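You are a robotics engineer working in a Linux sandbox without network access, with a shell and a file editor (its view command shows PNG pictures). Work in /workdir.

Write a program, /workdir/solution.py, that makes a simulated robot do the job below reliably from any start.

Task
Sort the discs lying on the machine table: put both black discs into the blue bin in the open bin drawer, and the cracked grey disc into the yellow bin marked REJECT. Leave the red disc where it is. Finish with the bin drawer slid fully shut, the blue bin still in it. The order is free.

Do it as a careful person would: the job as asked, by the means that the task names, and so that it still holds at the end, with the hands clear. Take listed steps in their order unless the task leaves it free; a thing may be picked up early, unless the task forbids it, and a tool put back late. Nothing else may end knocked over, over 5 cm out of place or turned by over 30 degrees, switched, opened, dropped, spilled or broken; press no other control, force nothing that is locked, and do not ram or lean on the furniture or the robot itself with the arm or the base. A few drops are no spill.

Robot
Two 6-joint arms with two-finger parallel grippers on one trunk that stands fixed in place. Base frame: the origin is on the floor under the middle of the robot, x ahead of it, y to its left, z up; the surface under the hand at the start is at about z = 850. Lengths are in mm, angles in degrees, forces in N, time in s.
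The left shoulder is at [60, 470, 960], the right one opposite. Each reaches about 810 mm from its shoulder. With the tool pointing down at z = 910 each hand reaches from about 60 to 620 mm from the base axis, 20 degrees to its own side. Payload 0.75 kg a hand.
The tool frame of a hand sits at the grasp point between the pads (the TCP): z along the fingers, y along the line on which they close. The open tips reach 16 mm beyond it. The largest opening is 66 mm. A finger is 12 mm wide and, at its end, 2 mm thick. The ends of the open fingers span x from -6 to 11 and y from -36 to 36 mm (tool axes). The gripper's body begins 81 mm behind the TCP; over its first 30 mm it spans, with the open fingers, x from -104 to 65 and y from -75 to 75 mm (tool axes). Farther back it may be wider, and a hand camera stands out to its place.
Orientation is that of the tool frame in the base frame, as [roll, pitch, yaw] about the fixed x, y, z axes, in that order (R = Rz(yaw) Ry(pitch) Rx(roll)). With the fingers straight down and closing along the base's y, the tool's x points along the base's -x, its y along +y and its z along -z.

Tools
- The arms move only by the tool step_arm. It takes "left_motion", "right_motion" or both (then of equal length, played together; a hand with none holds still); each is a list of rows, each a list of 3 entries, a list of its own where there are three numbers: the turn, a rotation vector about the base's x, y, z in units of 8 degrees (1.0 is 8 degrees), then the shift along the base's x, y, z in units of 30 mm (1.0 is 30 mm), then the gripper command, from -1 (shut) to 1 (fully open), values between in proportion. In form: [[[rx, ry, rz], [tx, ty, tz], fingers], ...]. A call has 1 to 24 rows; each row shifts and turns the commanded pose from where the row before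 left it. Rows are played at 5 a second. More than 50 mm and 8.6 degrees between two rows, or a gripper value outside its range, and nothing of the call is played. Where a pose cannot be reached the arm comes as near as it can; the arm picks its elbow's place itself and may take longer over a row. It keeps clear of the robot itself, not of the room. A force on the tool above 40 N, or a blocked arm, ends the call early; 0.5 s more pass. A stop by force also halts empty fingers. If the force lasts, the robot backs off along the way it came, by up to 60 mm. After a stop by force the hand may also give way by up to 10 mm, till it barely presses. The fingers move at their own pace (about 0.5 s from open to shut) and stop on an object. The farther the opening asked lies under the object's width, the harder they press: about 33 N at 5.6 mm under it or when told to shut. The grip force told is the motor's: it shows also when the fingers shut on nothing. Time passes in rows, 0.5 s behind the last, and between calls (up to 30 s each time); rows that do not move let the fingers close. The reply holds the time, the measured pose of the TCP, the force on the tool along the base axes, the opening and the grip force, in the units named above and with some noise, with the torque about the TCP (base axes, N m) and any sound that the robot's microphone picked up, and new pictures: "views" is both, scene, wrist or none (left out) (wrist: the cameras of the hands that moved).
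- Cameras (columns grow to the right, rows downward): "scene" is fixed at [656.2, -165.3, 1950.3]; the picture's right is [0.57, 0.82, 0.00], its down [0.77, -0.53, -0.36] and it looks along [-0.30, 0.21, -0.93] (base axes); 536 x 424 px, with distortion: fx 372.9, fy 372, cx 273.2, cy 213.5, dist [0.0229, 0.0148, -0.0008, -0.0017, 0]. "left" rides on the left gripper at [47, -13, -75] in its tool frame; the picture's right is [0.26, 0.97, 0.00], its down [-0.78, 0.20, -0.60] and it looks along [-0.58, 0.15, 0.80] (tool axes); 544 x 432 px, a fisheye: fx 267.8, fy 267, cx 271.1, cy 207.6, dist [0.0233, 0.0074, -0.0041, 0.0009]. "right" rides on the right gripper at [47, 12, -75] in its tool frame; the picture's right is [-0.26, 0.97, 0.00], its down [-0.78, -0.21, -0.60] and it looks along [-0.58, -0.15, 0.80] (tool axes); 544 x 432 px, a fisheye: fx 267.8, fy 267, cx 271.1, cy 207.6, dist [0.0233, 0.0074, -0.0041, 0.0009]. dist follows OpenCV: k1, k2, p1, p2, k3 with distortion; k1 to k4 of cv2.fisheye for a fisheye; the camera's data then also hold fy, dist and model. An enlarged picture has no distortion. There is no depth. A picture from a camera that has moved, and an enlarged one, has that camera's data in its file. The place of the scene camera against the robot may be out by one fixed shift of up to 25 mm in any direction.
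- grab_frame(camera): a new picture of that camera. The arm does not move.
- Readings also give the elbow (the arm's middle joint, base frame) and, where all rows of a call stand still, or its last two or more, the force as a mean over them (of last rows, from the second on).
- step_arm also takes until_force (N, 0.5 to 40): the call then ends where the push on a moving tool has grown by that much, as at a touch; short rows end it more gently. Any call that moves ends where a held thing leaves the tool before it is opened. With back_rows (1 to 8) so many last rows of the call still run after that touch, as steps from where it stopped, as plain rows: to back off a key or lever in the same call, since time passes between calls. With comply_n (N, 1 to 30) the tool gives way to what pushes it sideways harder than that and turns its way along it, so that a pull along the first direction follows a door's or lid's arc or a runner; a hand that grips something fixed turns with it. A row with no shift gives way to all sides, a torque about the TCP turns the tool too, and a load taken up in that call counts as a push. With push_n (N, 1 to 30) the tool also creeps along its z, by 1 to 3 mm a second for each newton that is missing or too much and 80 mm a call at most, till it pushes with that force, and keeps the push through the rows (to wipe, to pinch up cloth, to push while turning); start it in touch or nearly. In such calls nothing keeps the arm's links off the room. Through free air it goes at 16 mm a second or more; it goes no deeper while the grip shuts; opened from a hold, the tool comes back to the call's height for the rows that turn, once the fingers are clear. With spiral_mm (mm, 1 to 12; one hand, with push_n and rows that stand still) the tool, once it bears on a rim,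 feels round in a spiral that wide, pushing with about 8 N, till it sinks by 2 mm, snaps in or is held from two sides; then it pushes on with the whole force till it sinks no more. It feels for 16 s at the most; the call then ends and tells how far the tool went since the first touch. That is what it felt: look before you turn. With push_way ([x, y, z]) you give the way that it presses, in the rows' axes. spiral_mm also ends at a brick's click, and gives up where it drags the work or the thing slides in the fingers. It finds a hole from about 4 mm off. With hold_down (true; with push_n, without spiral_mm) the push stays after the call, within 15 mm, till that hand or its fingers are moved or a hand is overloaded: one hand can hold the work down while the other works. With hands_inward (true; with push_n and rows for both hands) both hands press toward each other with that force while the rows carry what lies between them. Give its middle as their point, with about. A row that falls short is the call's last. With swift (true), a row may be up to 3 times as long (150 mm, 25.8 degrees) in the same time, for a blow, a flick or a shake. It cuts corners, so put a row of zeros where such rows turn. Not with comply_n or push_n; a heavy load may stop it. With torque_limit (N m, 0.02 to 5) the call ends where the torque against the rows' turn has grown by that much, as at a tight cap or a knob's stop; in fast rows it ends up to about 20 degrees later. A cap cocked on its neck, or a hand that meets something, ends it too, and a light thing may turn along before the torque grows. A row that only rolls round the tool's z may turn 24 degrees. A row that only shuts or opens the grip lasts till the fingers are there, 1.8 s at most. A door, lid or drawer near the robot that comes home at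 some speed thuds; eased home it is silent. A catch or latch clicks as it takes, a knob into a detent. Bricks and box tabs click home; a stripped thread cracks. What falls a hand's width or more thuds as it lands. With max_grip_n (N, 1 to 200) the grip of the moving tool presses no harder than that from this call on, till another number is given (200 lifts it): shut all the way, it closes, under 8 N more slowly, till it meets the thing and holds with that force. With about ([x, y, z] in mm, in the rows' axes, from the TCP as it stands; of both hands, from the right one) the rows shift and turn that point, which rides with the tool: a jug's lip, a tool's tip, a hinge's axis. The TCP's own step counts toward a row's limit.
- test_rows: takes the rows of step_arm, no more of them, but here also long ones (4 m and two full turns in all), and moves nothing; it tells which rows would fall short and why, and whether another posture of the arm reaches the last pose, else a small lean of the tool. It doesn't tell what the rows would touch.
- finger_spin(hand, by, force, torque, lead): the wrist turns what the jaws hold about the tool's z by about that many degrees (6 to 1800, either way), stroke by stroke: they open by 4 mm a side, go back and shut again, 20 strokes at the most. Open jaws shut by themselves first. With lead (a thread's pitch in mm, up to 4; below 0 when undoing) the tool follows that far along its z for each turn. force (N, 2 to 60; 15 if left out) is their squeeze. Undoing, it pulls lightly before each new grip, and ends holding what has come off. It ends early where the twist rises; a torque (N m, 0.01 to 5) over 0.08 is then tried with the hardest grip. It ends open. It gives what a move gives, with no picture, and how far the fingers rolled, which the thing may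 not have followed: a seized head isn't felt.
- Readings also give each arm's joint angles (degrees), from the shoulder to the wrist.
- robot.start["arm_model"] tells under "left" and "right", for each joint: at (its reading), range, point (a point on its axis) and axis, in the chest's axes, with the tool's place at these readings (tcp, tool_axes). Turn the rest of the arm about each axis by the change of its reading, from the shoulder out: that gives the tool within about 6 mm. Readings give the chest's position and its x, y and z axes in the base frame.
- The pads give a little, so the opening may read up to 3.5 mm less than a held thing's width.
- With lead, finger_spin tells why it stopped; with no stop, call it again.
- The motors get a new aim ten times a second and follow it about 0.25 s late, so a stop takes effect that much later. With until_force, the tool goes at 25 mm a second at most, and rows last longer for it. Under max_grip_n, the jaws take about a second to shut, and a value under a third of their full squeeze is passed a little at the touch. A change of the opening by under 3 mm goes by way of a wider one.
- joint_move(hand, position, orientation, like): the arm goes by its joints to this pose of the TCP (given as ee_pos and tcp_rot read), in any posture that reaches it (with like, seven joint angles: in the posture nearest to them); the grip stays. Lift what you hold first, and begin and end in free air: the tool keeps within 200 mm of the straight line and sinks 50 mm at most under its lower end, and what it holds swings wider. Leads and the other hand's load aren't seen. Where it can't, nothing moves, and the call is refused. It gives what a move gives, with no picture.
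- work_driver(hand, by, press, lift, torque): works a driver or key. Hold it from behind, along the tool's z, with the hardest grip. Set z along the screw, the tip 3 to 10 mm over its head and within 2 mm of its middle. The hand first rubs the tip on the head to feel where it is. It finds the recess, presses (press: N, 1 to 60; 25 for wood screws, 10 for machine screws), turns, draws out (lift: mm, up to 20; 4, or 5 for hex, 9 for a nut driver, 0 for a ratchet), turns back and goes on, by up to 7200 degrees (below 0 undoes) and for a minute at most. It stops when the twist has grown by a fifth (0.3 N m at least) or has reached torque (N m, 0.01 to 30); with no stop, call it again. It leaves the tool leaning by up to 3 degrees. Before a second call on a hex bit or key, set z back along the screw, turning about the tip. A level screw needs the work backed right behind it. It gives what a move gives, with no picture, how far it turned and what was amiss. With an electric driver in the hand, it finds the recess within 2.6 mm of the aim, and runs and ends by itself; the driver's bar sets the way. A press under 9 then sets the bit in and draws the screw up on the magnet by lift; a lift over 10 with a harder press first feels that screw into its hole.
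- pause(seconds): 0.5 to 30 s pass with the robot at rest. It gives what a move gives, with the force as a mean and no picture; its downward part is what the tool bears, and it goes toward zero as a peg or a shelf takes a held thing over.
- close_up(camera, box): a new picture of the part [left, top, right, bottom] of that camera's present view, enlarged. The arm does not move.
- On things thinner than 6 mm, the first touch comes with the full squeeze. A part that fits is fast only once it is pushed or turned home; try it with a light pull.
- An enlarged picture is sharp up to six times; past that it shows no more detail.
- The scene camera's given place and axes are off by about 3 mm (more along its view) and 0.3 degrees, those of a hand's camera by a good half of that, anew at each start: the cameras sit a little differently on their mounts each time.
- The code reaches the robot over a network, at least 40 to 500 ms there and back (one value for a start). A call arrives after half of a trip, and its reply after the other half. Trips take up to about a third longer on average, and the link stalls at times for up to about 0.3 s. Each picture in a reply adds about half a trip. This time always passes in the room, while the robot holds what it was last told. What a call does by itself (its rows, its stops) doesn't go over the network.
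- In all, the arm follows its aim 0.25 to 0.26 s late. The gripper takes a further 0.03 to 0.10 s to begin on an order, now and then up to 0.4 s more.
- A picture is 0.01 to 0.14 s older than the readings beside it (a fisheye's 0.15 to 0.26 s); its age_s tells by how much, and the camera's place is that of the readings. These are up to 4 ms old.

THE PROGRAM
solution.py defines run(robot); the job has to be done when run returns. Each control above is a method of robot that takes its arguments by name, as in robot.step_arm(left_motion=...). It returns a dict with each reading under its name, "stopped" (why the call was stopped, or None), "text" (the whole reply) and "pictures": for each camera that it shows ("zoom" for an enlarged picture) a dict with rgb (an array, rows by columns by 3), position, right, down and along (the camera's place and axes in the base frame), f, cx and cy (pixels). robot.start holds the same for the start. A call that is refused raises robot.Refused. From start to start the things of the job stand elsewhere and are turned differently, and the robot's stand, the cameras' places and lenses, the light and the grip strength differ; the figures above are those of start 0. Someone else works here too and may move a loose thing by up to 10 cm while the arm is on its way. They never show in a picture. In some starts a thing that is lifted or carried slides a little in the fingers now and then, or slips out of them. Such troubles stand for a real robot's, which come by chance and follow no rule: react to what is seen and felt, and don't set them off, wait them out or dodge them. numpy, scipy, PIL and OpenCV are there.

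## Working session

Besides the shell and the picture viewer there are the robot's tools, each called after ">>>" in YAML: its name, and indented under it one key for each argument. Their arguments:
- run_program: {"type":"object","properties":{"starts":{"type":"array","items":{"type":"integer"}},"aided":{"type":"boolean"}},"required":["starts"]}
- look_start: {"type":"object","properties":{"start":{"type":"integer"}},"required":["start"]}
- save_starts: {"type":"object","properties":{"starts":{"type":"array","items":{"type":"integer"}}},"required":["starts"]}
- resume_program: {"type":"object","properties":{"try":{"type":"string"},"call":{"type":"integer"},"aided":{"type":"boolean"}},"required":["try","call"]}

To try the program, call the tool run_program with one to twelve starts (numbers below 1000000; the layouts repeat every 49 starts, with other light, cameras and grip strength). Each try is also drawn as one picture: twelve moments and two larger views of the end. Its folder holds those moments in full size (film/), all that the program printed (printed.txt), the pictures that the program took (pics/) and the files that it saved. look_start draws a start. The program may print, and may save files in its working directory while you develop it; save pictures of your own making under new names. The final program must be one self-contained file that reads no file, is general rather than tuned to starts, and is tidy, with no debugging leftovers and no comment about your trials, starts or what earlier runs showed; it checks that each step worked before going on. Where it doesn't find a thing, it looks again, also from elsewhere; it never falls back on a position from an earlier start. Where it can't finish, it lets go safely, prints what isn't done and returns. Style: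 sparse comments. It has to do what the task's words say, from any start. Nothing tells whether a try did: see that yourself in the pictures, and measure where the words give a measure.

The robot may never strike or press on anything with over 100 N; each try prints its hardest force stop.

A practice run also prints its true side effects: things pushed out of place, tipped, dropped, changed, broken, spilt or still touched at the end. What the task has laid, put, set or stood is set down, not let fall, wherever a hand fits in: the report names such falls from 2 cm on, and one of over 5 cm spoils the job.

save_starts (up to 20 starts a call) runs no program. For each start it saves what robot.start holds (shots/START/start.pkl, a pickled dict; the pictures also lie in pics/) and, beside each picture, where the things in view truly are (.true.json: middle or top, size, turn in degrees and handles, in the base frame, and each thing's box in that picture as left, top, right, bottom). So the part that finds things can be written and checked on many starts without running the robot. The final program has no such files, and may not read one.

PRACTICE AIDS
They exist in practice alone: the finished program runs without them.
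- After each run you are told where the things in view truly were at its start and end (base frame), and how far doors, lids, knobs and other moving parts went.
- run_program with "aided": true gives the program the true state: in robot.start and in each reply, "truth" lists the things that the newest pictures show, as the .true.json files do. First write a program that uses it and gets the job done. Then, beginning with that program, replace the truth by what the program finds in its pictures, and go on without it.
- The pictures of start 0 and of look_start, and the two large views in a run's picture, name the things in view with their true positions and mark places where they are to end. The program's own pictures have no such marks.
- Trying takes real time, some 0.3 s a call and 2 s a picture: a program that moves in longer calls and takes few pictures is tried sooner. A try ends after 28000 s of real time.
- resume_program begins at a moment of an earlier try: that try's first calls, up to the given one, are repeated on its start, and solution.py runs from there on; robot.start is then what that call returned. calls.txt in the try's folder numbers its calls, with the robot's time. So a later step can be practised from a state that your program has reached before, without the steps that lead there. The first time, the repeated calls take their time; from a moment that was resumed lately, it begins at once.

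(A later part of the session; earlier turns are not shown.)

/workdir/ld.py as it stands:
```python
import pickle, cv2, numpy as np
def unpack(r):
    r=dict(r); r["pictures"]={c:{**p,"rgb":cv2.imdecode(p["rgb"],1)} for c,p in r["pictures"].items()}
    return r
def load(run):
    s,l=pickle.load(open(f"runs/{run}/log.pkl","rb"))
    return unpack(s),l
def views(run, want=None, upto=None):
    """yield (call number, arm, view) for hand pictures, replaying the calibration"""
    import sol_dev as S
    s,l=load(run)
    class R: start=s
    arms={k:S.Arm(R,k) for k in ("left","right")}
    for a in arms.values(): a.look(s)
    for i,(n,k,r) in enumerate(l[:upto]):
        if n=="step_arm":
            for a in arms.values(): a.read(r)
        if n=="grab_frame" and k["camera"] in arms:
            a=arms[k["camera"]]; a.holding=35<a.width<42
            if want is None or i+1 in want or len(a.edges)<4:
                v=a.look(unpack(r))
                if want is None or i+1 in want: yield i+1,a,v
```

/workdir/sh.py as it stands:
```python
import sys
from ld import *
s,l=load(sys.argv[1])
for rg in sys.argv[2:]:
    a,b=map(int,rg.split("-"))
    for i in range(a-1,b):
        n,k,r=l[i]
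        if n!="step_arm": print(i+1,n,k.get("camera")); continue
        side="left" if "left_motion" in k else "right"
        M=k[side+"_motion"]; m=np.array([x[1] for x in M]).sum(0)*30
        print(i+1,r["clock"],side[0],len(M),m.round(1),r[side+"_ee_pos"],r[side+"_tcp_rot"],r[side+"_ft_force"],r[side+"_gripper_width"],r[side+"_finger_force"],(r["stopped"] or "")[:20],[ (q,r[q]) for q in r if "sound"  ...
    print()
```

>>> run_program:
  starts: [147,148,149,150,151,152,153,154,155,156,157,158]

```text
start 147: the program ran to its end; ended at 560 s after 350 calls; force stops 0; side effects: none; picture: runs/030_start147/film.png
truly, at the start (base frame, mm): black disc middle [495.0, 53.0, 852.0], turned 77.0 degrees; blue bin middle [663.0, 337.0, 902.0], turned -90.0 degrees; black disc middle [328.0, 158.0, 852.0], turned -112.0 degrees; grey disc middle [319.0, 54.0, 852.0], turned -84.0 degrees; parts bin middle [353.0, -143.0, 889.0], turned -5.0 degrees; bin drawer middle [649.0, 200.0, 884.0], slid to 170.0 (shut 0.0, open 170.0); red disc middle [362.0, 450.0, 852.0], turned -90.0 degrees
truly, at the end (base frame, mm): black disc middle [834.0, 349.0, 872.0], turned -10.0 degrees; blue bin middle [832.0, 337.0, 902.0], turned -90.0 degrees; black disc middle [841.0, 340.0, 867.0], turned -172.0 degrees; grey disc middle [352.0, -147.0, 855.0], turned -165.0 degrees; parts bin middle [353.0, -143.0, 889.0], turned -5.0 degrees; bin drawer middle [819.0, 200.0, 884.0], slid to -0.0 (shut 0.0, open 170.0); red disc middle [362.0, 450.0, 852.0], turned -90.0 degrees
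truly, parts that move: bin drawer slides from 0 (shut) to 170 (open) mm: 170 at the start, 0 to 170 on the way, -0 at the end; top machine drawer slides from 0 (shut) to 360 (open) mm: 0 at the start, 0 to 0 on the way, 0 at the end; suction pen button slides from 0 (shut) to 3 (open) mm: -0 at the start, -0 to -0 on the way, -0 at the end; second cupboard door turns from 0 (shut) to 110 (open) degrees: 0 at the start, 0 to 0 on the way, 0 at the end; upper locking lever turns from 0 (shut) to 42 (open) degrees: -0 at the start, -0 to -0 on the way, -0 at the end; lower locking lever turns from 0 (shut) to 36 (open) degrees: 0 at the start, 0 to 0 on the way, 0 at the end
[71] Looking again: the fingers did not close on the disc
[350] Done: the discs are sorted and the drawer is shut.

start 148: the program ran to its end; ended at 585 s after 425 calls; force stops 2, the hardest at 40 N; side effects: none; picture: runs/030_start148/film.png
truly, at the start (base frame, mm): black disc middle [348.0, 237.0, 852.0], turned -102.0 degrees; blue bin middle [713.0, 387.0, 902.0], turned -90.0 degrees; black disc middle [481.0, 392.0, 852.0], turned 125.0 degrees; grey disc middle [458.0, 156.0, 852.0], turned 169.0 degrees; parts bin middle [485.0, -38.0, 889.0], turned -173.0 degrees; bin drawer middle [699.0, 250.0, 884.0], slid to 170.0 (shut 0.0, open 170.0); red disc middle [412.0, 595.0, 852.0], turned -90.0 degrees
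truly, at the end (base frame, mm): black disc middle [893.0, 398.0, 867.0], turned 143.0 degrees; blue bin middle [884.0, 387.0, 902.0], turned -90.0 degrees; black disc middle [903.0, 389.0, 872.0], turned 37.0 degrees; grey disc middle [489.0, -48.0, 855.0], turned -169.0 degrees; parts bin middle [484.0, -38.0, 889.0], turned -172.0 degrees; bin drawer middle [869.0, 250.0, 884.0], slid to -0.0 (shut 0.0, open 170.0); red disc middle [412.0, 595.0, 852.0], turned -90.0 degrees
truly, parts that move: bin drawer slides from 0 (shut) to 170 (open) mm: 170 at the start, 0 to 170 on the way, -0 at the end; top machine drawer slides from 0 (shut) to 360 (open) mm: 0 at the start, 0 to 0 on the way, 0 at the end; upper locking lever turns from 0 (shut) to 42 (open) degrees: -0 at the start, -0 to -0 on the way, -0 at the end; lower locking lever turns from 0 (shut) to 36 (open) degrees: 0 at the start, 0 to 0 on the way, 0 at the end; second cupboard door turns from 0 (shut) to 110 (open) degrees: 0 at the start, 0 to 0 on the way, 0 at the end
[80] STOP stopped in row 1 (left hand): the force on the tool passed its limit at 40 N (the readings are from after the stop); the commanded pose is now the mea
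[89] STOP stopped in row 6 (left hand): the held thing left the tool; the commanded pose is now the measured one
[90] Looking again: the disc slipped out of the fingers
[138] Looking again: the black disc is not seen where it was
[415] STOP stopped in row 1 (left hand): the force on the tool passed its limit at 40 N (the readings are from after the stop); the commanded pose is now the mea
[425] Done: the discs are sorted and the drawer is shut.

start 149: the program ran to its end; ended at 456 s after 303 calls; force stops 1, the hardest at 40 N; side effects: none; picture: runs/030_start149/film.png
truly, at the start (base frame, mm): black disc middle [440.0, -7.0, 852.0], turned -177.0 degrees; blue bin middle [663.0, 287.0, 902.0], turned -90.0 degrees; black disc middle [468.0, 282.0, 852.0], turned -167.0 degrees; grey disc middle [302.0, -3.0, 852.0], turned -78.0 degrees; parts bin middle [366.0, -202.0, 889.0], turned -65.0 degrees; bin drawer middle [649.0, 150.0, 884.0], slid to 170.0 (shut 0.0, open 170.0); red disc middle [362.0, 434.0, 852.0], turned -90.0 degrees
truly, at the end (base frame, mm): black disc middle [844.0, 292.0, 872.0], turned 125.0 degrees; blue bin middle [834.0, 287.0, 902.0], turned -90.0 degrees; black disc middle [844.0, 288.0, 867.0], turned 118.0 degrees; grey disc middle [408.0, -177.0, 855.0], turned -22.0 degrees; parts bin middle [409.0, -167.0, 889.0], turned -65.0 degrees; bin drawer middle [819.0, 150.0, 884.0], slid to -0.0 (shut 0.0, open 170.0); red disc middle [362.0, 434.0, 852.0], turned -90.0 degrees
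truly, parts that move: bin drawer slides from 0 (shut) to 170 (open) mm: 170 at the start, 0 to 170 on the way, -0 at the end; suction pen button slides from 0 (shut) to 3 (open) mm: -0 at the start, -0 to -0 on the way, -0 at the end; top machine drawer slides from 0 (shut) to 360 (open) mm: 0 at the start, 0 to 0 on the way, 0 at the end; upper locking lever turns from 0 (shut) to 42 (open) degrees: -0 at the start, -0 to -0 on the way, -0 at the end; lower locking lever turns from 0 (shut) to 36 (open) degrees: 0 at the start, 0 to 0 on the way, 0 at the end
[35] Looking again: the yellow bin has been moved
[293] STOP stopped in row 1 (left hand): the force on the tool passed its limit at 40 N (the readings are from after the stop); the commanded pose is now the mea
[303] Done: the discs are sorted and the drawer is shut.

start 150: the program ran to its end; ended at 478 s after 282 calls; force stops 0; side effects: none; picture: runs/030_start150/film.png
truly, at the start (base frame, mm): black disc middle [331.0, 83.0, 852.0], turned 40.0 degrees; blue bin middle [663.0, 337.0, 902.0], turned -90.0 degrees; black disc middle [450.0, 260.0, 852.0], turned 70.0 degrees; grey disc middle [337.0, -57.0, 852.0], turned -82.0 degrees; parts bin middle [486.0, -314.0, 889.0], turned -14.0 degrees; bin drawer middle [649.0, 200.0, 884.0], slid to 170.0 (shut 0.0, open 170.0); red disc middle [397.0, 400.0, 852.0], turned -90.0 degrees
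truly, at the end (base frame, mm): black disc middle [837.0, 332.0, 872.0], turned -22.0 degrees; blue bin middle [831.0, 337.0, 902.0], turned -90.0 degrees; black disc middle [840.0, 339.0, 867.0], turned -6.0 degrees; grey disc middle [485.0, -313.0, 855.0], turned -126.0 degrees; parts bin middle [486.0, -314.0, 889.0], turned -14.0 degrees; bin drawer middle [819.0, 200.0, 884.0], slid to -0.0 (shut 0.0, open 170.0); red disc middle [397.0, 400.0, 852.0], turned -90.0 degrees
truly, parts that move: bin drawer slides from 0 (shut) to 170 (open) mm: 170 at the start, 0 to 170 on the way, -0 at the end; suction pen button slides from 0 (shut) to 3 (open) mm: -0 at the start, -0 to -0 on the way, -0 at the end; top machine drawer slides from 0 (shut) to 360 (open) mm: 0 at the start, 0 to 0 on the way, 0 at the end; lower machine drawer slides from 0 (shut) to 360 (open) mm: 0 at the start, 0 to 0 on the way, 0 at the end; second cupboard door turns from 0 (shut) to 110 (open) degrees: 0 at the start, 0 to 0 on the way, 0 at the end; upper locking lever turns from 0 (shut) to 42 (open) degrees: -0 at the start, -0 to -0 on the way, -0 at the end; lower locking lever turns from 0 (shut) to 36 (open) degrees: 0 at the start, 0 to 0 on the way, 0 at the end
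[282] Done: the discs are sorted and the drawer is shut.

start 151: the program ran to its end; ended at 515 s after 291 calls; force stops 1, the hardest at 40 N; side effects: none; picture: runs/030_start151/film.png
truly, at the start (base frame, mm): black disc middle [343.0, 84.0, 852.0], turned 114.0 degrees; blue bin middle [664.0, 337.0, 902.0], turned -90.0 degrees; black disc middle [360.0, 237.0, 852.0], turned -162.0 degrees; grey disc middle [440.0, 16.0, 852.0], turned 7.0 degrees; parts bin middle [368.0, -166.0, 889.0], turned 122.0 degrees; bin drawer middle [649.0, 200.0, 884.0], slid to 170.0 (shut 0.0, open 170.0); red disc middle [362.0, 450.0, 852.0], turned -90.0 degrees
truly, at the end (base frame, mm): black disc middle [837.0, 339.0, 867.0], turned 53.0 degrees; blue bin middle [833.0, 337.0, 902.0], turned -90.0 degrees; black disc middle [828.0, 339.0, 872.0], turned 123.0 degrees; grey disc middle [372.0, -175.0, 855.0], turned 83.0 degrees; parts bin middle [366.0, -167.0, 889.0], turned 122.0 degrees; bin drawer middle [819.0, 200.0, 884.0], slid to -0.0 (shut 0.0, open 170.0); red disc middle [362.0, 450.0, 852.0], turned -90.0 degrees
truly, parts that move: bin drawer slides from 0 (shut) to 170 (open) mm: 170 at the start, 0 to 170 on the way, -0 at the end; suction pen button slides from 0 (shut) to 3 (open) mm: -0 at the start, -0 to -0 on the way, -0 at the end; top machine drawer slides from 0 (shut) to 360 (open) mm: 0 at the start, 0 to 0 on the way, 0 at the end; upper locking lever turns from 0 (shut) to 42 (open) degrees: -0 at the start, -0 to -0 on the way, -0 at the end; lower locking lever turns from 0 (shut) to 36 (open) degrees: 0 at the start, 0 to 0 on the way, 0 at the end
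[281] STOP stopped in row 1 (left hand): the force on the tool passed its limit at 40 N (the readings are from after the stop); the commanded pose is now the mea
[291] Done: the discs are sorted and the drawer is shut.

start 152: the program ran to its end; ended at 425 s after 284 calls; force stops 1, the hardest at 40 N; side effects: none; picture: runs/030_start152/film.png
truly, at the start (base frame, mm): black disc middle [289.0, 12.0, 852.0], turned 24.0 degrees; blue bin middle [664.0, 287.0, 902.0], turned -90.0 degrees; black disc middle [354.0, 262.0, 852.0], turned -162.0 degrees; grey disc middle [311.0, -107.0, 852.0], turned -99.0 degrees; parts bin middle [363.0, -355.0, 889.0], turned -117.0 degrees; bin drawer middle [649.0, 150.0, 884.0], slid to 170.0 (shut 0.0, open 170.0); red disc middle [249.0, 350.0, 852.0], turned -90.0 degrees
truly, at the end (base frame, mm): black disc middle [844.0, 290.0, 867.0], turned -36.0 degrees; blue bin middle [832.0, 286.0, 902.0], turned -90.0 degrees; black disc middle [843.0, 288.0, 872.0], turned 124.0 degrees; grey disc middle [355.0, -356.0, 855.0], turned -67.0 degrees; parts bin middle [365.0, -356.0, 889.0], turned -116.0 degrees; bin drawer middle [819.0, 150.0, 884.0], slid to -0.0 (shut 0.0, open 170.0); red disc middle [249.0, 350.0, 852.0], turned -90.0 degrees
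truly, parts that move: bin drawer slides from 0 (shut) to 170 (open) mm: 170 at the start, 0 to 170 on the way, -0 at the end; suction pen button slides from 0 (shut) to 3 (open) mm: -0 at the start, -0 to -0 on the way, -0 at the end; top machine drawer slides from 0 (shut) to 360 (open) mm: 0 at the start, 0 to 0 on the way, 0 at the end; upper locking lever turns from 0 (shut) to 42 (open) degrees: -0 at the start, -0 to -0 on the way, -0 at the end; lower locking lever turns from 0 (shut) to 36 (open) degrees: 0 at the start, 0 to 0 on the way, 0 at the end; second cupboard door turns from 0 (shut) to 110 (open) degrees: 0 at the start, 0 to 0 on the way, 0 at the end
[274] STOP stopped in row 1 (left hand): the force on the tool passed its limit at 40 N (the readings are from after the stop); the commanded pose is now the mea
[284] Done: the discs are sorted and the drawer is shut.

start 153: the program ran to its end; ended at 530 s after 311 calls; force stops 2, the hardest at 40 N; side effects: none; picture: runs/030_start153/film.png
truly, at the start (base frame, mm): black disc middle [449.0, -53.0, 852.0], turned -12.0 degrees; blue bin middle [663.0, 337.0, 902.0], turned -90.0 degrees; black disc middle [466.0, 15.0, 852.0], turned -158.0 degrees; grey disc middle [359.0, -406.0, 852.0], turned 108.0 degrees; parts bin middle [494.0, -430.0, 889.0], turned 89.0 degrees; bin drawer middle [649.0, 200.0, 884.0], slid to 170.0 (shut 0.0, open 170.0); red disc middle [362.0, 217.0, 852.0], turned -90.0 degrees
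truly, at the end (base frame, mm): black disc middle [834.0, 350.0, 872.0], turned -70.0 degrees; blue bin middle [832.0, 337.0, 902.0], turned -90.0 degrees; black disc middle [840.0, 344.0, 867.0], turned 158.0 degrees; grey disc middle [492.0, -435.0, 855.0], turned -163.0 degrees; parts bin middle [494.0, -430.0, 889.0], turned 89.0 degrees; bin drawer middle [819.0, 200.0, 884.0], slid to -0.0 (shut 0.0, open 170.0)
truly, parts that move: bin drawer slides from 0 (shut) to 170 (open) mm: 170 at the start, 0 to 170 on the way, -0 at the end; suction pen button slides from 0 (shut) to 3 (open) mm: -0 at the start, -0 to -0 on the way, -0 at the end; top machine drawer slides from 0 (shut) to 360 (open) mm: 0 at the start, 0 to 0 on the way, 0 at the end; lower machine drawer slides from 0 (shut) to 360 (open) mm: 0 at the start, 0 to 0 on the way, 0 at the end; upper locking lever turns from 0 (shut) to 42 (open) degrees: -0 at the start, -0 to -0 on the way, -0 at the end; lower locking lever turns from 0 (shut) to 36 (open) degrees: 0 at the start, 0 to 0 on the way, 0 at the end
[75] STOP stopped in row 1 (right hand): the force on the tool passed its limit at 40 N (the readings are from after the stop); the commanded pose is now the me
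[301] STOP stopped in row 1 (left hand): the force on the tool passed its limit at 40 N (the readings are from after the stop); the commanded pose is now the mea
[311] Done: the discs are sorted and the drawer is shut.

start 154: the program ran to its end; ended at 484 s after 282 calls; force stops 2, the hardest at 53 N; side effects: none; picture: runs/030_start154/film.png
truly, at the start (base frame, mm): black disc middle [447.0, 9.0, 852.0], turned 62.0 degrees; blue bin middle [663.0, 337.0, 902.0], turned -90.0 degrees; black disc middle [266.0, 325.0, 852.0], turned -109.0 degrees; grey disc middle [273.0, 4.0, 852.0], turned -127.0 degrees; parts bin middle [374.0, -272.0, 889.0], turned -50.0 degrees; bin drawer middle [649.0, 200.0, 884.0], slid to 170.0 (shut 0.0, open 170.0); red disc middle [315.0, 400.0, 852.0], turned -90.0 degrees
truly, at the end (base frame, mm): black disc middle [834.0, 349.0, 872.0], turned 5.0 degrees; blue bin middle [834.0, 337.0, 902.0], turned -90.0 degrees; black disc middle [843.0, 338.0, 867.0], turned 176.0 degrees; grey disc middle [367.0, -272.0, 855.0], turned 153.0 degrees; parts bin middle [374.0, -272.0, 889.0], turned -50.0 degrees; bin drawer middle [819.0, 200.0, 884.0], slid to -0.0 (shut 0.0, open 170.0); red disc middle [315.0, 400.0, 852.0], turned -90.0 degrees
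truly, parts that move: bin drawer slides from 0 (shut) to 170 (open) mm: 170 at the start, 0 to 170 on the way, -0 at the end; top machine drawer slides from 0 (shut) to 360 (open) mm: 0 at the start, 0 to 0 on the way, 0 at the end; suction pen button slides from 0 (shut) to 3 (open) mm: -0 at the start, -0 to -0 on the way, -0 at the end; second cupboard door turns from 0 (shut) to 110 (open) degrees: 0 at the start, 0 to 0 on the way, 0 at the end; lower machine drawer slides from 0 (shut) to 360 (open) mm: 0 at the start, 0 to 0 on the way, 0 at the end; upper locking lever turns from 0 (shut) to 42 (open) degrees: -0 at the start, -0 to -0 on the way, -0 at the end; lower locking lever turns from 0 (shut) to 36 (open) degrees: 0 at the start, 0 to 0 on the way, 0 at the end; first cupboard door turns from 0 (shut) to 110 (open) degrees: 0 at the start, 0 to 0 on the way, 0 at the end
[139] STOP stopped in row 1 (left hand): the force on the tool passed its limit at 53 N (the readings are from after the stop); the commanded pose is now the mea
[272] STOP stopped in row 1 (left hand): the force on the tool passed its limit at 40 N (the readings are from after the stop); the commanded pose is now the mea
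[282] Done: the discs are sorted and the drawer is shut.

start 155: the program ran to its end; ended at 730 s after 518 calls; force stops 2, the hardest at 40 N; side effects: none; picture: runs/030_start155/film.png
truly, at the start (base frame, mm): black disc middle [415.0, -60.0, 852.0], turned -76.0 degrees; blue bin middle [664.0, 337.0, 902.0], turned -90.0 degrees; black disc middle [478.0, -28.0, 852.0], turned 95.0 degrees; grey disc middle [315.0, -353.0, 852.0], turned 22.0 degrees; parts bin middle [427.0, -469.0, 889.0], turned 13.0 degrees; bin drawer middle [649.0, 200.0, 884.0], slid to 170.0 (shut 0.0, open 170.0); red disc middle [362.0, 231.0, 852.0], turned -90.0 degrees
truly, at the end (base frame, mm): black disc middle [841.0, 342.0, 867.0], turned -120.0 degrees; blue bin middle [834.0, 337.0, 902.0], turned -90.0 degrees; black disc middle [849.0, 341.0, 872.0], turned 36.0 degrees; grey disc middle [422.0, -475.0, 855.0], turned 51.0 degrees; parts bin middle [427.0, -469.0, 889.0], turned 13.0 degrees; bin drawer middle [819.0, 200.0, 884.0], slid to -0.0 (shut 0.0, open 170.0)
truly, parts that move: bin drawer slides from 0 (shut) to 170 (open) mm: 170 at the start, 0 to 170 on the way, -0 at the end; top machine drawer slides from 0 (shut) to 360 (open) mm: 0 at the start, 0 to 0 on the way, 0 at the end; suction pen button slides from 0 (shut) to 3 (open) mm: -0 at the start, -0 to -0 on the way, -0 at the end; lower machine drawer slides from 0 (shut) to 360 (open) mm: 0 at the start, 0 to 0 on the way, 0 at the end; upper locking lever turns from 0 (shut) to 42 (open) degrees: -0 at the start, -0 to -0 on the way, -0 at the end; lower locking lever turns from 0 (shut) to 36 (open) degrees: 0 at the start, 0 to 0 on the way, 0 at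 the end; second cupboard door turns from 0 (shut) to 110 (open) degrees: 0 at the start, 0 to 0 on the way, 0 at the end
[70] STOP stopped in row 1 (right hand): the force on the tool passed its limit at 40 N (the readings are from after the stop); the commanded pose is now the me
[253] Looking again: the fingers did not come down beside the disc
[341] Looking again: the fingers did not come down beside the disc
[508] STOP stopped in row 1 (left hand): the force on the tool passed its limit at 40 N (the readings are from after the stop); the commanded pose is now the mea
[518] Done: the discs are sorted and the drawer is shut.

start 156: the program ran to its end; ended at 399 s after 292 calls; force stops 1, the hardest at 40 N; side effects: none; picture: runs/030_start156/film.png
truly, at the start (base frame, mm): black disc middle [466.0, 48.0, 852.0], turned 162.0 degrees; blue bin middle [664.0, 337.0, 902.0], turned -90.0 degrees; black disc middle [335.0, 254.0, 852.0], turned 107.0 degrees; grey disc middle [377.0, 4.0, 852.0], turned 18.0 degrees; parts bin middle [404.0, -173.0, 889.0], turned 42.0 degrees; bin drawer middle [649.0, 200.0, 884.0], slid to 170.0 (shut 0.0, open 170.0); red disc middle [319.0, 400.0, 852.0], turned -90.0 degrees
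truly, at the end (base frame, mm): black disc middle [838.0, 340.0, 872.0], turned 103.0 degrees; blue bin middle [834.0, 337.0, 902.0], turned -90.0 degrees; black disc middle [839.0, 340.0, 867.0], turned 32.0 degrees; grey disc middle [401.0, -176.0, 855.0], turned 31.0 degrees; parts bin middle [404.0, -173.0, 889.0], turned 42.0 degrees; bin drawer middle [819.0, 200.0, 884.0], slid to -0.0 (shut 0.0, open 170.0); red disc middle [319.0, 400.0, 852.0], turned -90.0 degrees
truly, parts that move: bin drawer slides from 0 (shut) to 170 (open) mm: 170 at the start, 0 to 170 on the way, -0 at the end; suction pen button slides from 0 (shut) to 3 (open) mm: -0 at the start, -0 to -0 on the way, -0 at the end; top machine drawer slides from 0 (shut) to 360 (open) mm: 0 at the start, 0 to 0 on the way, 0 at the end; upper locking lever turns from 0 (shut) to 42 (open) degrees: -0 at the start, -0 to -0 on the way, -0 at the end; lower locking lever turns from 0 (shut) to 36 (open) degrees: 0 at the start, 0 to 0 on the way, 0 at the end
[282] STOP stopped in row 1 (left hand): the force on the tool passed its limit at 40 N (the readings are from after the stop); the commanded pose is now the mea
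[292] Done: the discs are sorted and the drawer is shut.

start 157: the program ran to its end; ended at 528 s after 294 calls; force stops 1, the hardest at 40 N; side effects: none; picture: runs/030_start157/film.png
truly, at the start (base frame, mm): black disc middle [441.0, 176.0, 852.0], turned -165.0 degrees; blue bin middle [663.0, 337.0, 902.0], turned -90.0 degrees; black disc middle [458.0, 335.0, 852.0], turned 52.0 degrees; grey disc middle [259.0, -54.0, 852.0], turned 56.0 degrees; parts bin middle [425.0, -130.0, 889.0], turned 110.0 degrees; bin drawer middle [649.0, 200.0, 884.0], slid to 170.0 (shut 0.0, open 170.0); red disc middle [362.0, 466.0, 852.0], turned -90.0 degrees
truly, at the end (base frame, mm): blue bin middle [834.0, 337.0, 902.0], turned -90.0 degrees; black disc middle [836.0, 342.0, 872.0], turned -21.0 degrees; grey disc middle [427.0, -134.0, 855.0], turned 135.0 degrees; parts bin middle [421.0, -132.0, 889.0], turned 110.0 degrees; bin drawer middle [819.0, 200.0, 884.0], slid to -0.0 (shut 0.0, open 170.0); red disc middle [362.0, 466.0, 852.0], turned -90.0 degrees
truly, parts that move: bin drawer slides from 0 (shut) to 170 (open) mm: 170 at the start, 0 to 170 on the way, -0 at the end; top machine drawer slides from 0 (shut) to 360 (open) mm: 0 at the start, 0 to 0 on the way, 0 at the end; suction pen button slides from 0 (shut) to 3 (open) mm: -0 at the start, -0 to -0 on the way, -0 at the end; second cupboard door turns from 0 (shut) to 110 (open) degrees: 0 at the start, 0 to 0 on the way, 0 at the end; upper locking lever turns from 0 (shut) to 42 (open) degrees: -0 at the start, -0 to -0 on the way, -0 at the end; lower locking lever turns from 0 (shut) to 36 (open) degrees: 0 at the start, 0 to 0 on the way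, 0 at the end
[284] STOP stopped in row 1 (left hand): the force on the tool passed its limit at 40 N (the readings are from after the stop); the commanded pose is now the mea
[294] Done: the discs are sorted and the drawer is shut.

start 158: the program ran to its end; ended at 452 s after 336 calls; force stops 1, the hardest at 40 N; side effects: none; picture: runs/030_start158/film.png
truly, at the start (base frame, mm): black disc middle [476.0, -166.0, 852.0], turned -104.0 degrees; blue bin middle [663.0, 337.0, 902.0], turned -90.0 degrees; black disc middle [271.0, 21.0, 852.0], turned 138.0 degrees; grey disc middle [349.0, -259.0, 852.0], turned -15.0 degrees; parts bin middle [447.0, -405.0, 889.0], turned 179.0 degrees; bin drawer middle [649.0, 200.0, 884.0], slid to 170.0 (shut 0.0, open 170.0); red disc middle [362.0, 267.0, 852.0], turned -90.0 degrees
truly, at the end (base frame, mm): black disc middle [832.0, 343.0, 872.0], turned -146.0 degrees; blue bin middle [830.0, 337.0, 902.0], turned -90.0 degrees; black disc middle [838.0, 339.0, 867.0], turned 78.0 degrees; grey disc middle [441.0, -404.0, 855.0], turned -37.0 degrees; parts bin middle [447.0, -405.0, 889.0], turned 179.0 degrees; bin drawer middle [819.0, 200.0, 884.0], slid to -0.0 (shut 0.0, open 170.0)
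truly, parts that move: bin drawer slides from 0 (shut) to 170 (open) mm: 170 at the start, 0 to 170 on the way, -0 at the end; suction pen button slides from 0 (shut) to 3 (open) mm: -0 at the start, -0 to -0 on the way, -0 at the end; top machine drawer slides from 0 (shut) to 360 (open) mm: 0 at the start, 0 to 0 on the way, 0 at the end; upper locking lever turns from 0 (shut) to 42 (open) degrees: -0 at the start, -0 to -0 on the way, -0 at the end; lower locking lever turns from 0 (shut) to 36 (open) degrees: 0 at the start, 0 to 0 on the way, 0 at the end; second cupboard door turns from 0 (shut) to 110 (open) degrees: 0 at the start, 0 to 0 on the way, 0 at the end
[326] STOP stopped in row 1 (left hand): the force on the tool passed its limit at 40 N (the readings are from after the stop); the commanded pose is now the mea
[336] Done: the discs are sorted and the drawer is shut.
```

```bash
cd /workdir && grep -n "covered" runs/030_start157/dev.txt; echo; sed -n 1,200p runs/030_start155/dev.txt | awk '/^\[(19[0-9]|2[0-9][0-9]|3[0-9][0-9]|4[0-2][0-9])\]/' | grep -v "settle\|moved" | cut -c1-260; echo; grep -v "settle\|moved" runs/030_start147/dev.txt | head -30 | cut -c1-260; python3 sh.py 030_start154 130-142
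```

```text
58:[97]   covered 1215
113:[172]   covered 1202
170:[249]   covered 1263

[214]   spot [black([490. -30. 849.] 0.78 s0.25)]
[218]   spot [black([489. -30. 851.] 0.86 s0.30)]
[226]   spot [black([488. -29. 852.] 0.85 s0.31)]
[226] touch miss [-6.7 -1.4 -2.1] tilt [ 0.2 -0.3  0. ] foot [488.2 -28.8 847.2] lag [ 2.1 -3.   1.6]
[231]   spot [black([489. -29. 851.] 0.86 s0.30)]
[239]   spot [black([488. -29. 852.] 0.85 s0.30)]
[239] touch miss [-4.5 -0.2 -3.6] tilt [ 0.2 -0.4 -0.2] foot [488.3 -28.9 847. ] lag [ 2.5 -3.   0.1]
[244]   spot [black([489. -29. 851.] 0.87 s0.30)]
[252]   spot [black([488. -29. 852.] 0.85 s0.31)]
[252] touch miss [-4.7 -1.  -3.7] tilt [ 0.1 -0.6 -0.1] foot [488.4 -29.  847. ] lag [ 3.1 -3.1 -0.7]
[253] Looking again: the fingers did not come down beside the disc
[263]   survey [506. 199. 886.] {'blue': Bin([663.5 335.6 862. ] -0.1 m0.85), 'yellow': Bin([ 427.2 -468.1  850. ] 102.0 m0.96)} [red([367. 231. 855.] 0.94 s0.90), black([481. -28. 855.] 0.89 s0.26)]
[263]   choices [(51, 'left', 'black', array([481., -28.]), array([ 0.25, -0.43, -0.87]), 52.0, True), (69, 'right', 'black', array([481., -28.]), array([ 0.21,  0.12, -0.97]), 64.0, False)]
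[263] take left black [481. -28.] direct
[267] bin blue Bin([666.  332.3 859.5] -0.1 m1.00) was Bin([663.5 335.6 862. ] -0.1 m0.85)
[267] set down 12.173107407139756 [ 9.    4.   15.47] [ 0.25 -0.06 -0.97] [ 0.01  1.   -0.06]
[267]   way [[-215, 5, 24], [-203, 5, 26], [-191, 5, 38], [-178, 5, 50], [-166, 5, 62], [-153, 5, 74], [-147, 5, 74], [-143, 5, 78], [-133, 5, 80], [-111, 5, 79], [-89, 5, 78], [-87, 5, 76], [-81, 5, 76], [-69, 5, 65], [-45, 5, 65], [-29, 5, 61], [-19, 5, 51],

[20]   survey [478. 195. 886.] {'blue': Bin([640.3 329.4 862. ] -0.6 m0.98), 'yellow': Bin([ 331.2 -145.1  850. ] 84.9 m0.97)} [red([342. 442. 855.] 0.93 s0.92), black([308. 153. 855.] 0.92 s0.25), black([473.  49. 855.] 0.90 s0.23), grey([298.  50. 855.] 0.85
[20] shift 5 [23.75 12.04 -5.65] [array([ 0.6, -0.1, -3.8, -1.4, -2.5]), array([-0.3, -0.1,  3.8, -1.9,  0.4])]
[26]   survey [502. 205. 886.] {'blue': Bin([663.9 338.3 862. ] -0.6 m0.98), 'yellow': Bin([ 356.6 -133.   850. ] 84.5 m0.96)} [red([367. 452. 855.] 0.94 s0.93), black([333. 164. 855.] 0.93 s0.25), black([497.  60. 855.] 0.89 s0.24), grey([323.  61. 855.] 0.86
[26]   choices [(11, 'left', 'black', array([333., 164.]), array([ 0.,  0., -1.]), 64.0, True), (16, 'left', 'black', array([497.,  60.]), array([ 0.24,  0.  , -0.97]), 64.0, True), (41, 'left', 'grey', array([323.,  61.]), array([ 0.,  0., -1.]), 64.0, True),
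[26] take right grey [323.  61.] direct
[30] bin yellow Bin([ 357.6 -148.8  850.5] 85.0 m0.99) was Bin([ 356.6 -133.   850. ] 84.5 m0.96)
[30] set down 5.158487514273579 [0.  0.  6.7] [ 0.09  0.05 -0.99] [-0.99  0.09 -0.09]
[30]   way [[-130, 3, 34], [-118, 3, 34], [-108, 3, 44], [-98, 3, 54], [-80, 3, 54], [-63, 3, 55], [-45, 3, 56], [-28, 3, 56], [-12, 3, 40], [-2, 3, 40]]
[53]   spot [grey([326.  49. 855.] 0.62 s0.77)]
[57]   spot [grey([325.  48. 854.] 0.81 s0.66)]
[70]   spot [grey([325.  48. 854.] 0.86 s0.65)]
[70] touch miss [-4.2 -0.7 -7.7] tilt [-0.7 -1.8  0. ] foot [324.7  47.9 849. ] lag [1.7 0.9 6.6]
[71] closed 0.1
[71] Looking again: the fingers did not close on the disc
[82]   survey [502. 205. 886.] {'blue': Bin([663.9 338.3 862. ] -0.6 m0.98), 'yellow': Bin([ 356.5 -133.1  850. ] 84.4 m0.96)} [red([367. 452. 855.] 0.94 s0.93), black([333. 164. 855.] 0.93 s0.25), black([497.  60. 855.] 0.90 s0.24), grey([323.  62. 855.] 0.86
[82]   choices [(11, 'left', 'black', array([333., 164.]), array([ 0.,  0., -1.]), 64.0, True), (16, 'left', 'black', array([497.,  60.]), array([ 0.24,  0.  , -0.97]), 64.0, True), (41, 'left', 'grey', array([323.,  62.]), array([ 0.,  0., -1.]), 64.0, True),
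[82] take left black [333. 164.] direct
[86] bin blue Bin([662.1 336.5 858.5] -0.6 m0.93) was Bin([663.9 338.3 862. ] -0.6 m0.98)
[86] set down 9.40235542737949 [ 9.   -0.   10.68] [ 0.25 -0.06 -0.97] [ 0.02  1.   -0.05]
[86]   way [[-215, 2, 26], [-203, 2, 27], [-190, 2, 39], [-177, 2, 52], [-165, 2, 65], [-149, 2, 69], [-133, 2, 73], [-117, 2, 77], [-99, 2, 77], [-81, 2, 77], [-65, 2, 61], [-47, 2, 61], [-29, 2, 61], [-19, 2, 51], [-9, 2, 41], [1, 2, 40]]
[116]   spot [black([333. 161. 847.] 0.69 s0.30)]
[120]   spot [black([333. 160. 849.] 0.79 s0.27)]
[128]   spot [black([332. 160. 850.] 0.74 s0.24)]
[128] touch miss [-0.6  0.1 -4.3] tilt [ 0.  -0.4  0.3] foot [332.  159.9 844.9] lag [ 0.9 -0.7 -8.3]
[129] closed 39.0
[132]   carry [333.15 159.29 872.3 ] [ 4.28 -4.28 14.97]
[134]   carry [385.75 216.85 882.78] [ 3.64 -0.38  9.84]
[136]   carry [425.24 284.6  882.47] [3.86 1.59 8.62]
[138]   carry [447.22 341.57 884.05] [4.1  0.15 8.58]
[140]   stepped True [ -0.49  -0.93 -29.59] 39.05123540715965 [-0.08 -0.04  0.05] [3.89 0.79 4.26]
130 236.4 l 3 [ -1.    1.3 -24.6] [266.0, 329.5, 890.5] [179.3, -2.2, 164.5] [0.4, -1.9, 7.5] 64.1 0.0  []
131 237.8 l 2 [0. 0. 0.] [265.9, 329.7, 890.0] [179.3, -2.2, 164.5] [-1.4, -0.5, 7.4] 64.1 0.1  []
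132 grab_frame left
133 240.6 l 3 [  0.4   0.1 -11.7] [266.1, 329.3, 878.1] [179.2, -2.4, 164.2] [-0.1, -0.2, 6.8] 64.1 0.2  []
134 242.1 l 3 [ 0.2  0.5 -8.8] [266.4, 329.8, 869.6] [179.2, -2.4, 164.0] [-0.3, -1.3, 7.7] 64.1 0.1  []
135 243.2 l 1 [ 0.   0.  -2.5] [266.2, 330.1, 867.2] [179.2, -2.3, 164.0] [1.7, -0.7, 6.9] 64.1 0.0  []
136 244.3 l 1 [ 0.   0.  -2.5] [266.5, 329.9, 866.2] [179.3, -2.3, 163.9] [-0.5, 1.0, 17.6] 63.9 0.1  []
137 245.5 l 1 [ 0.   0.  -2.5] [266.7, 329.8, 866.1] [179.3, -2.2, 163.8] [-1.7, 2.3, 28.4] 63.5 0.0  []
138 246.7 l 1 [ 0.   0.  -2.5] [266.8, 329.9, 866.1] [179.3, -2.1, 163.8] [-3.3, 3.5, 37.8] 63.5 0.1  []
139 247.9 l 1 [ 0.   0.  -2.5] [266.4, 329.7, 866.1] [179.3, -2.2, 163.8] [-4.3, 1.8, 0.9] 63.5 0.1 stopped in row 1 (le []
140 249.2 l 2 [0. 0. 0.] [266.5, 329.6, 866.2] [179.4, -2.2, 163.9] [-2.6, 1.9, -0.2] 64.1 0.0  []
141 grab_frame left
142 252.6 l 2 [0. 0. 0.] [267.0, 329.8, 866.3] [179.2, -2.1, 163.9] [2.2, -2.3, 2.0] 38.7 32.6  []
```

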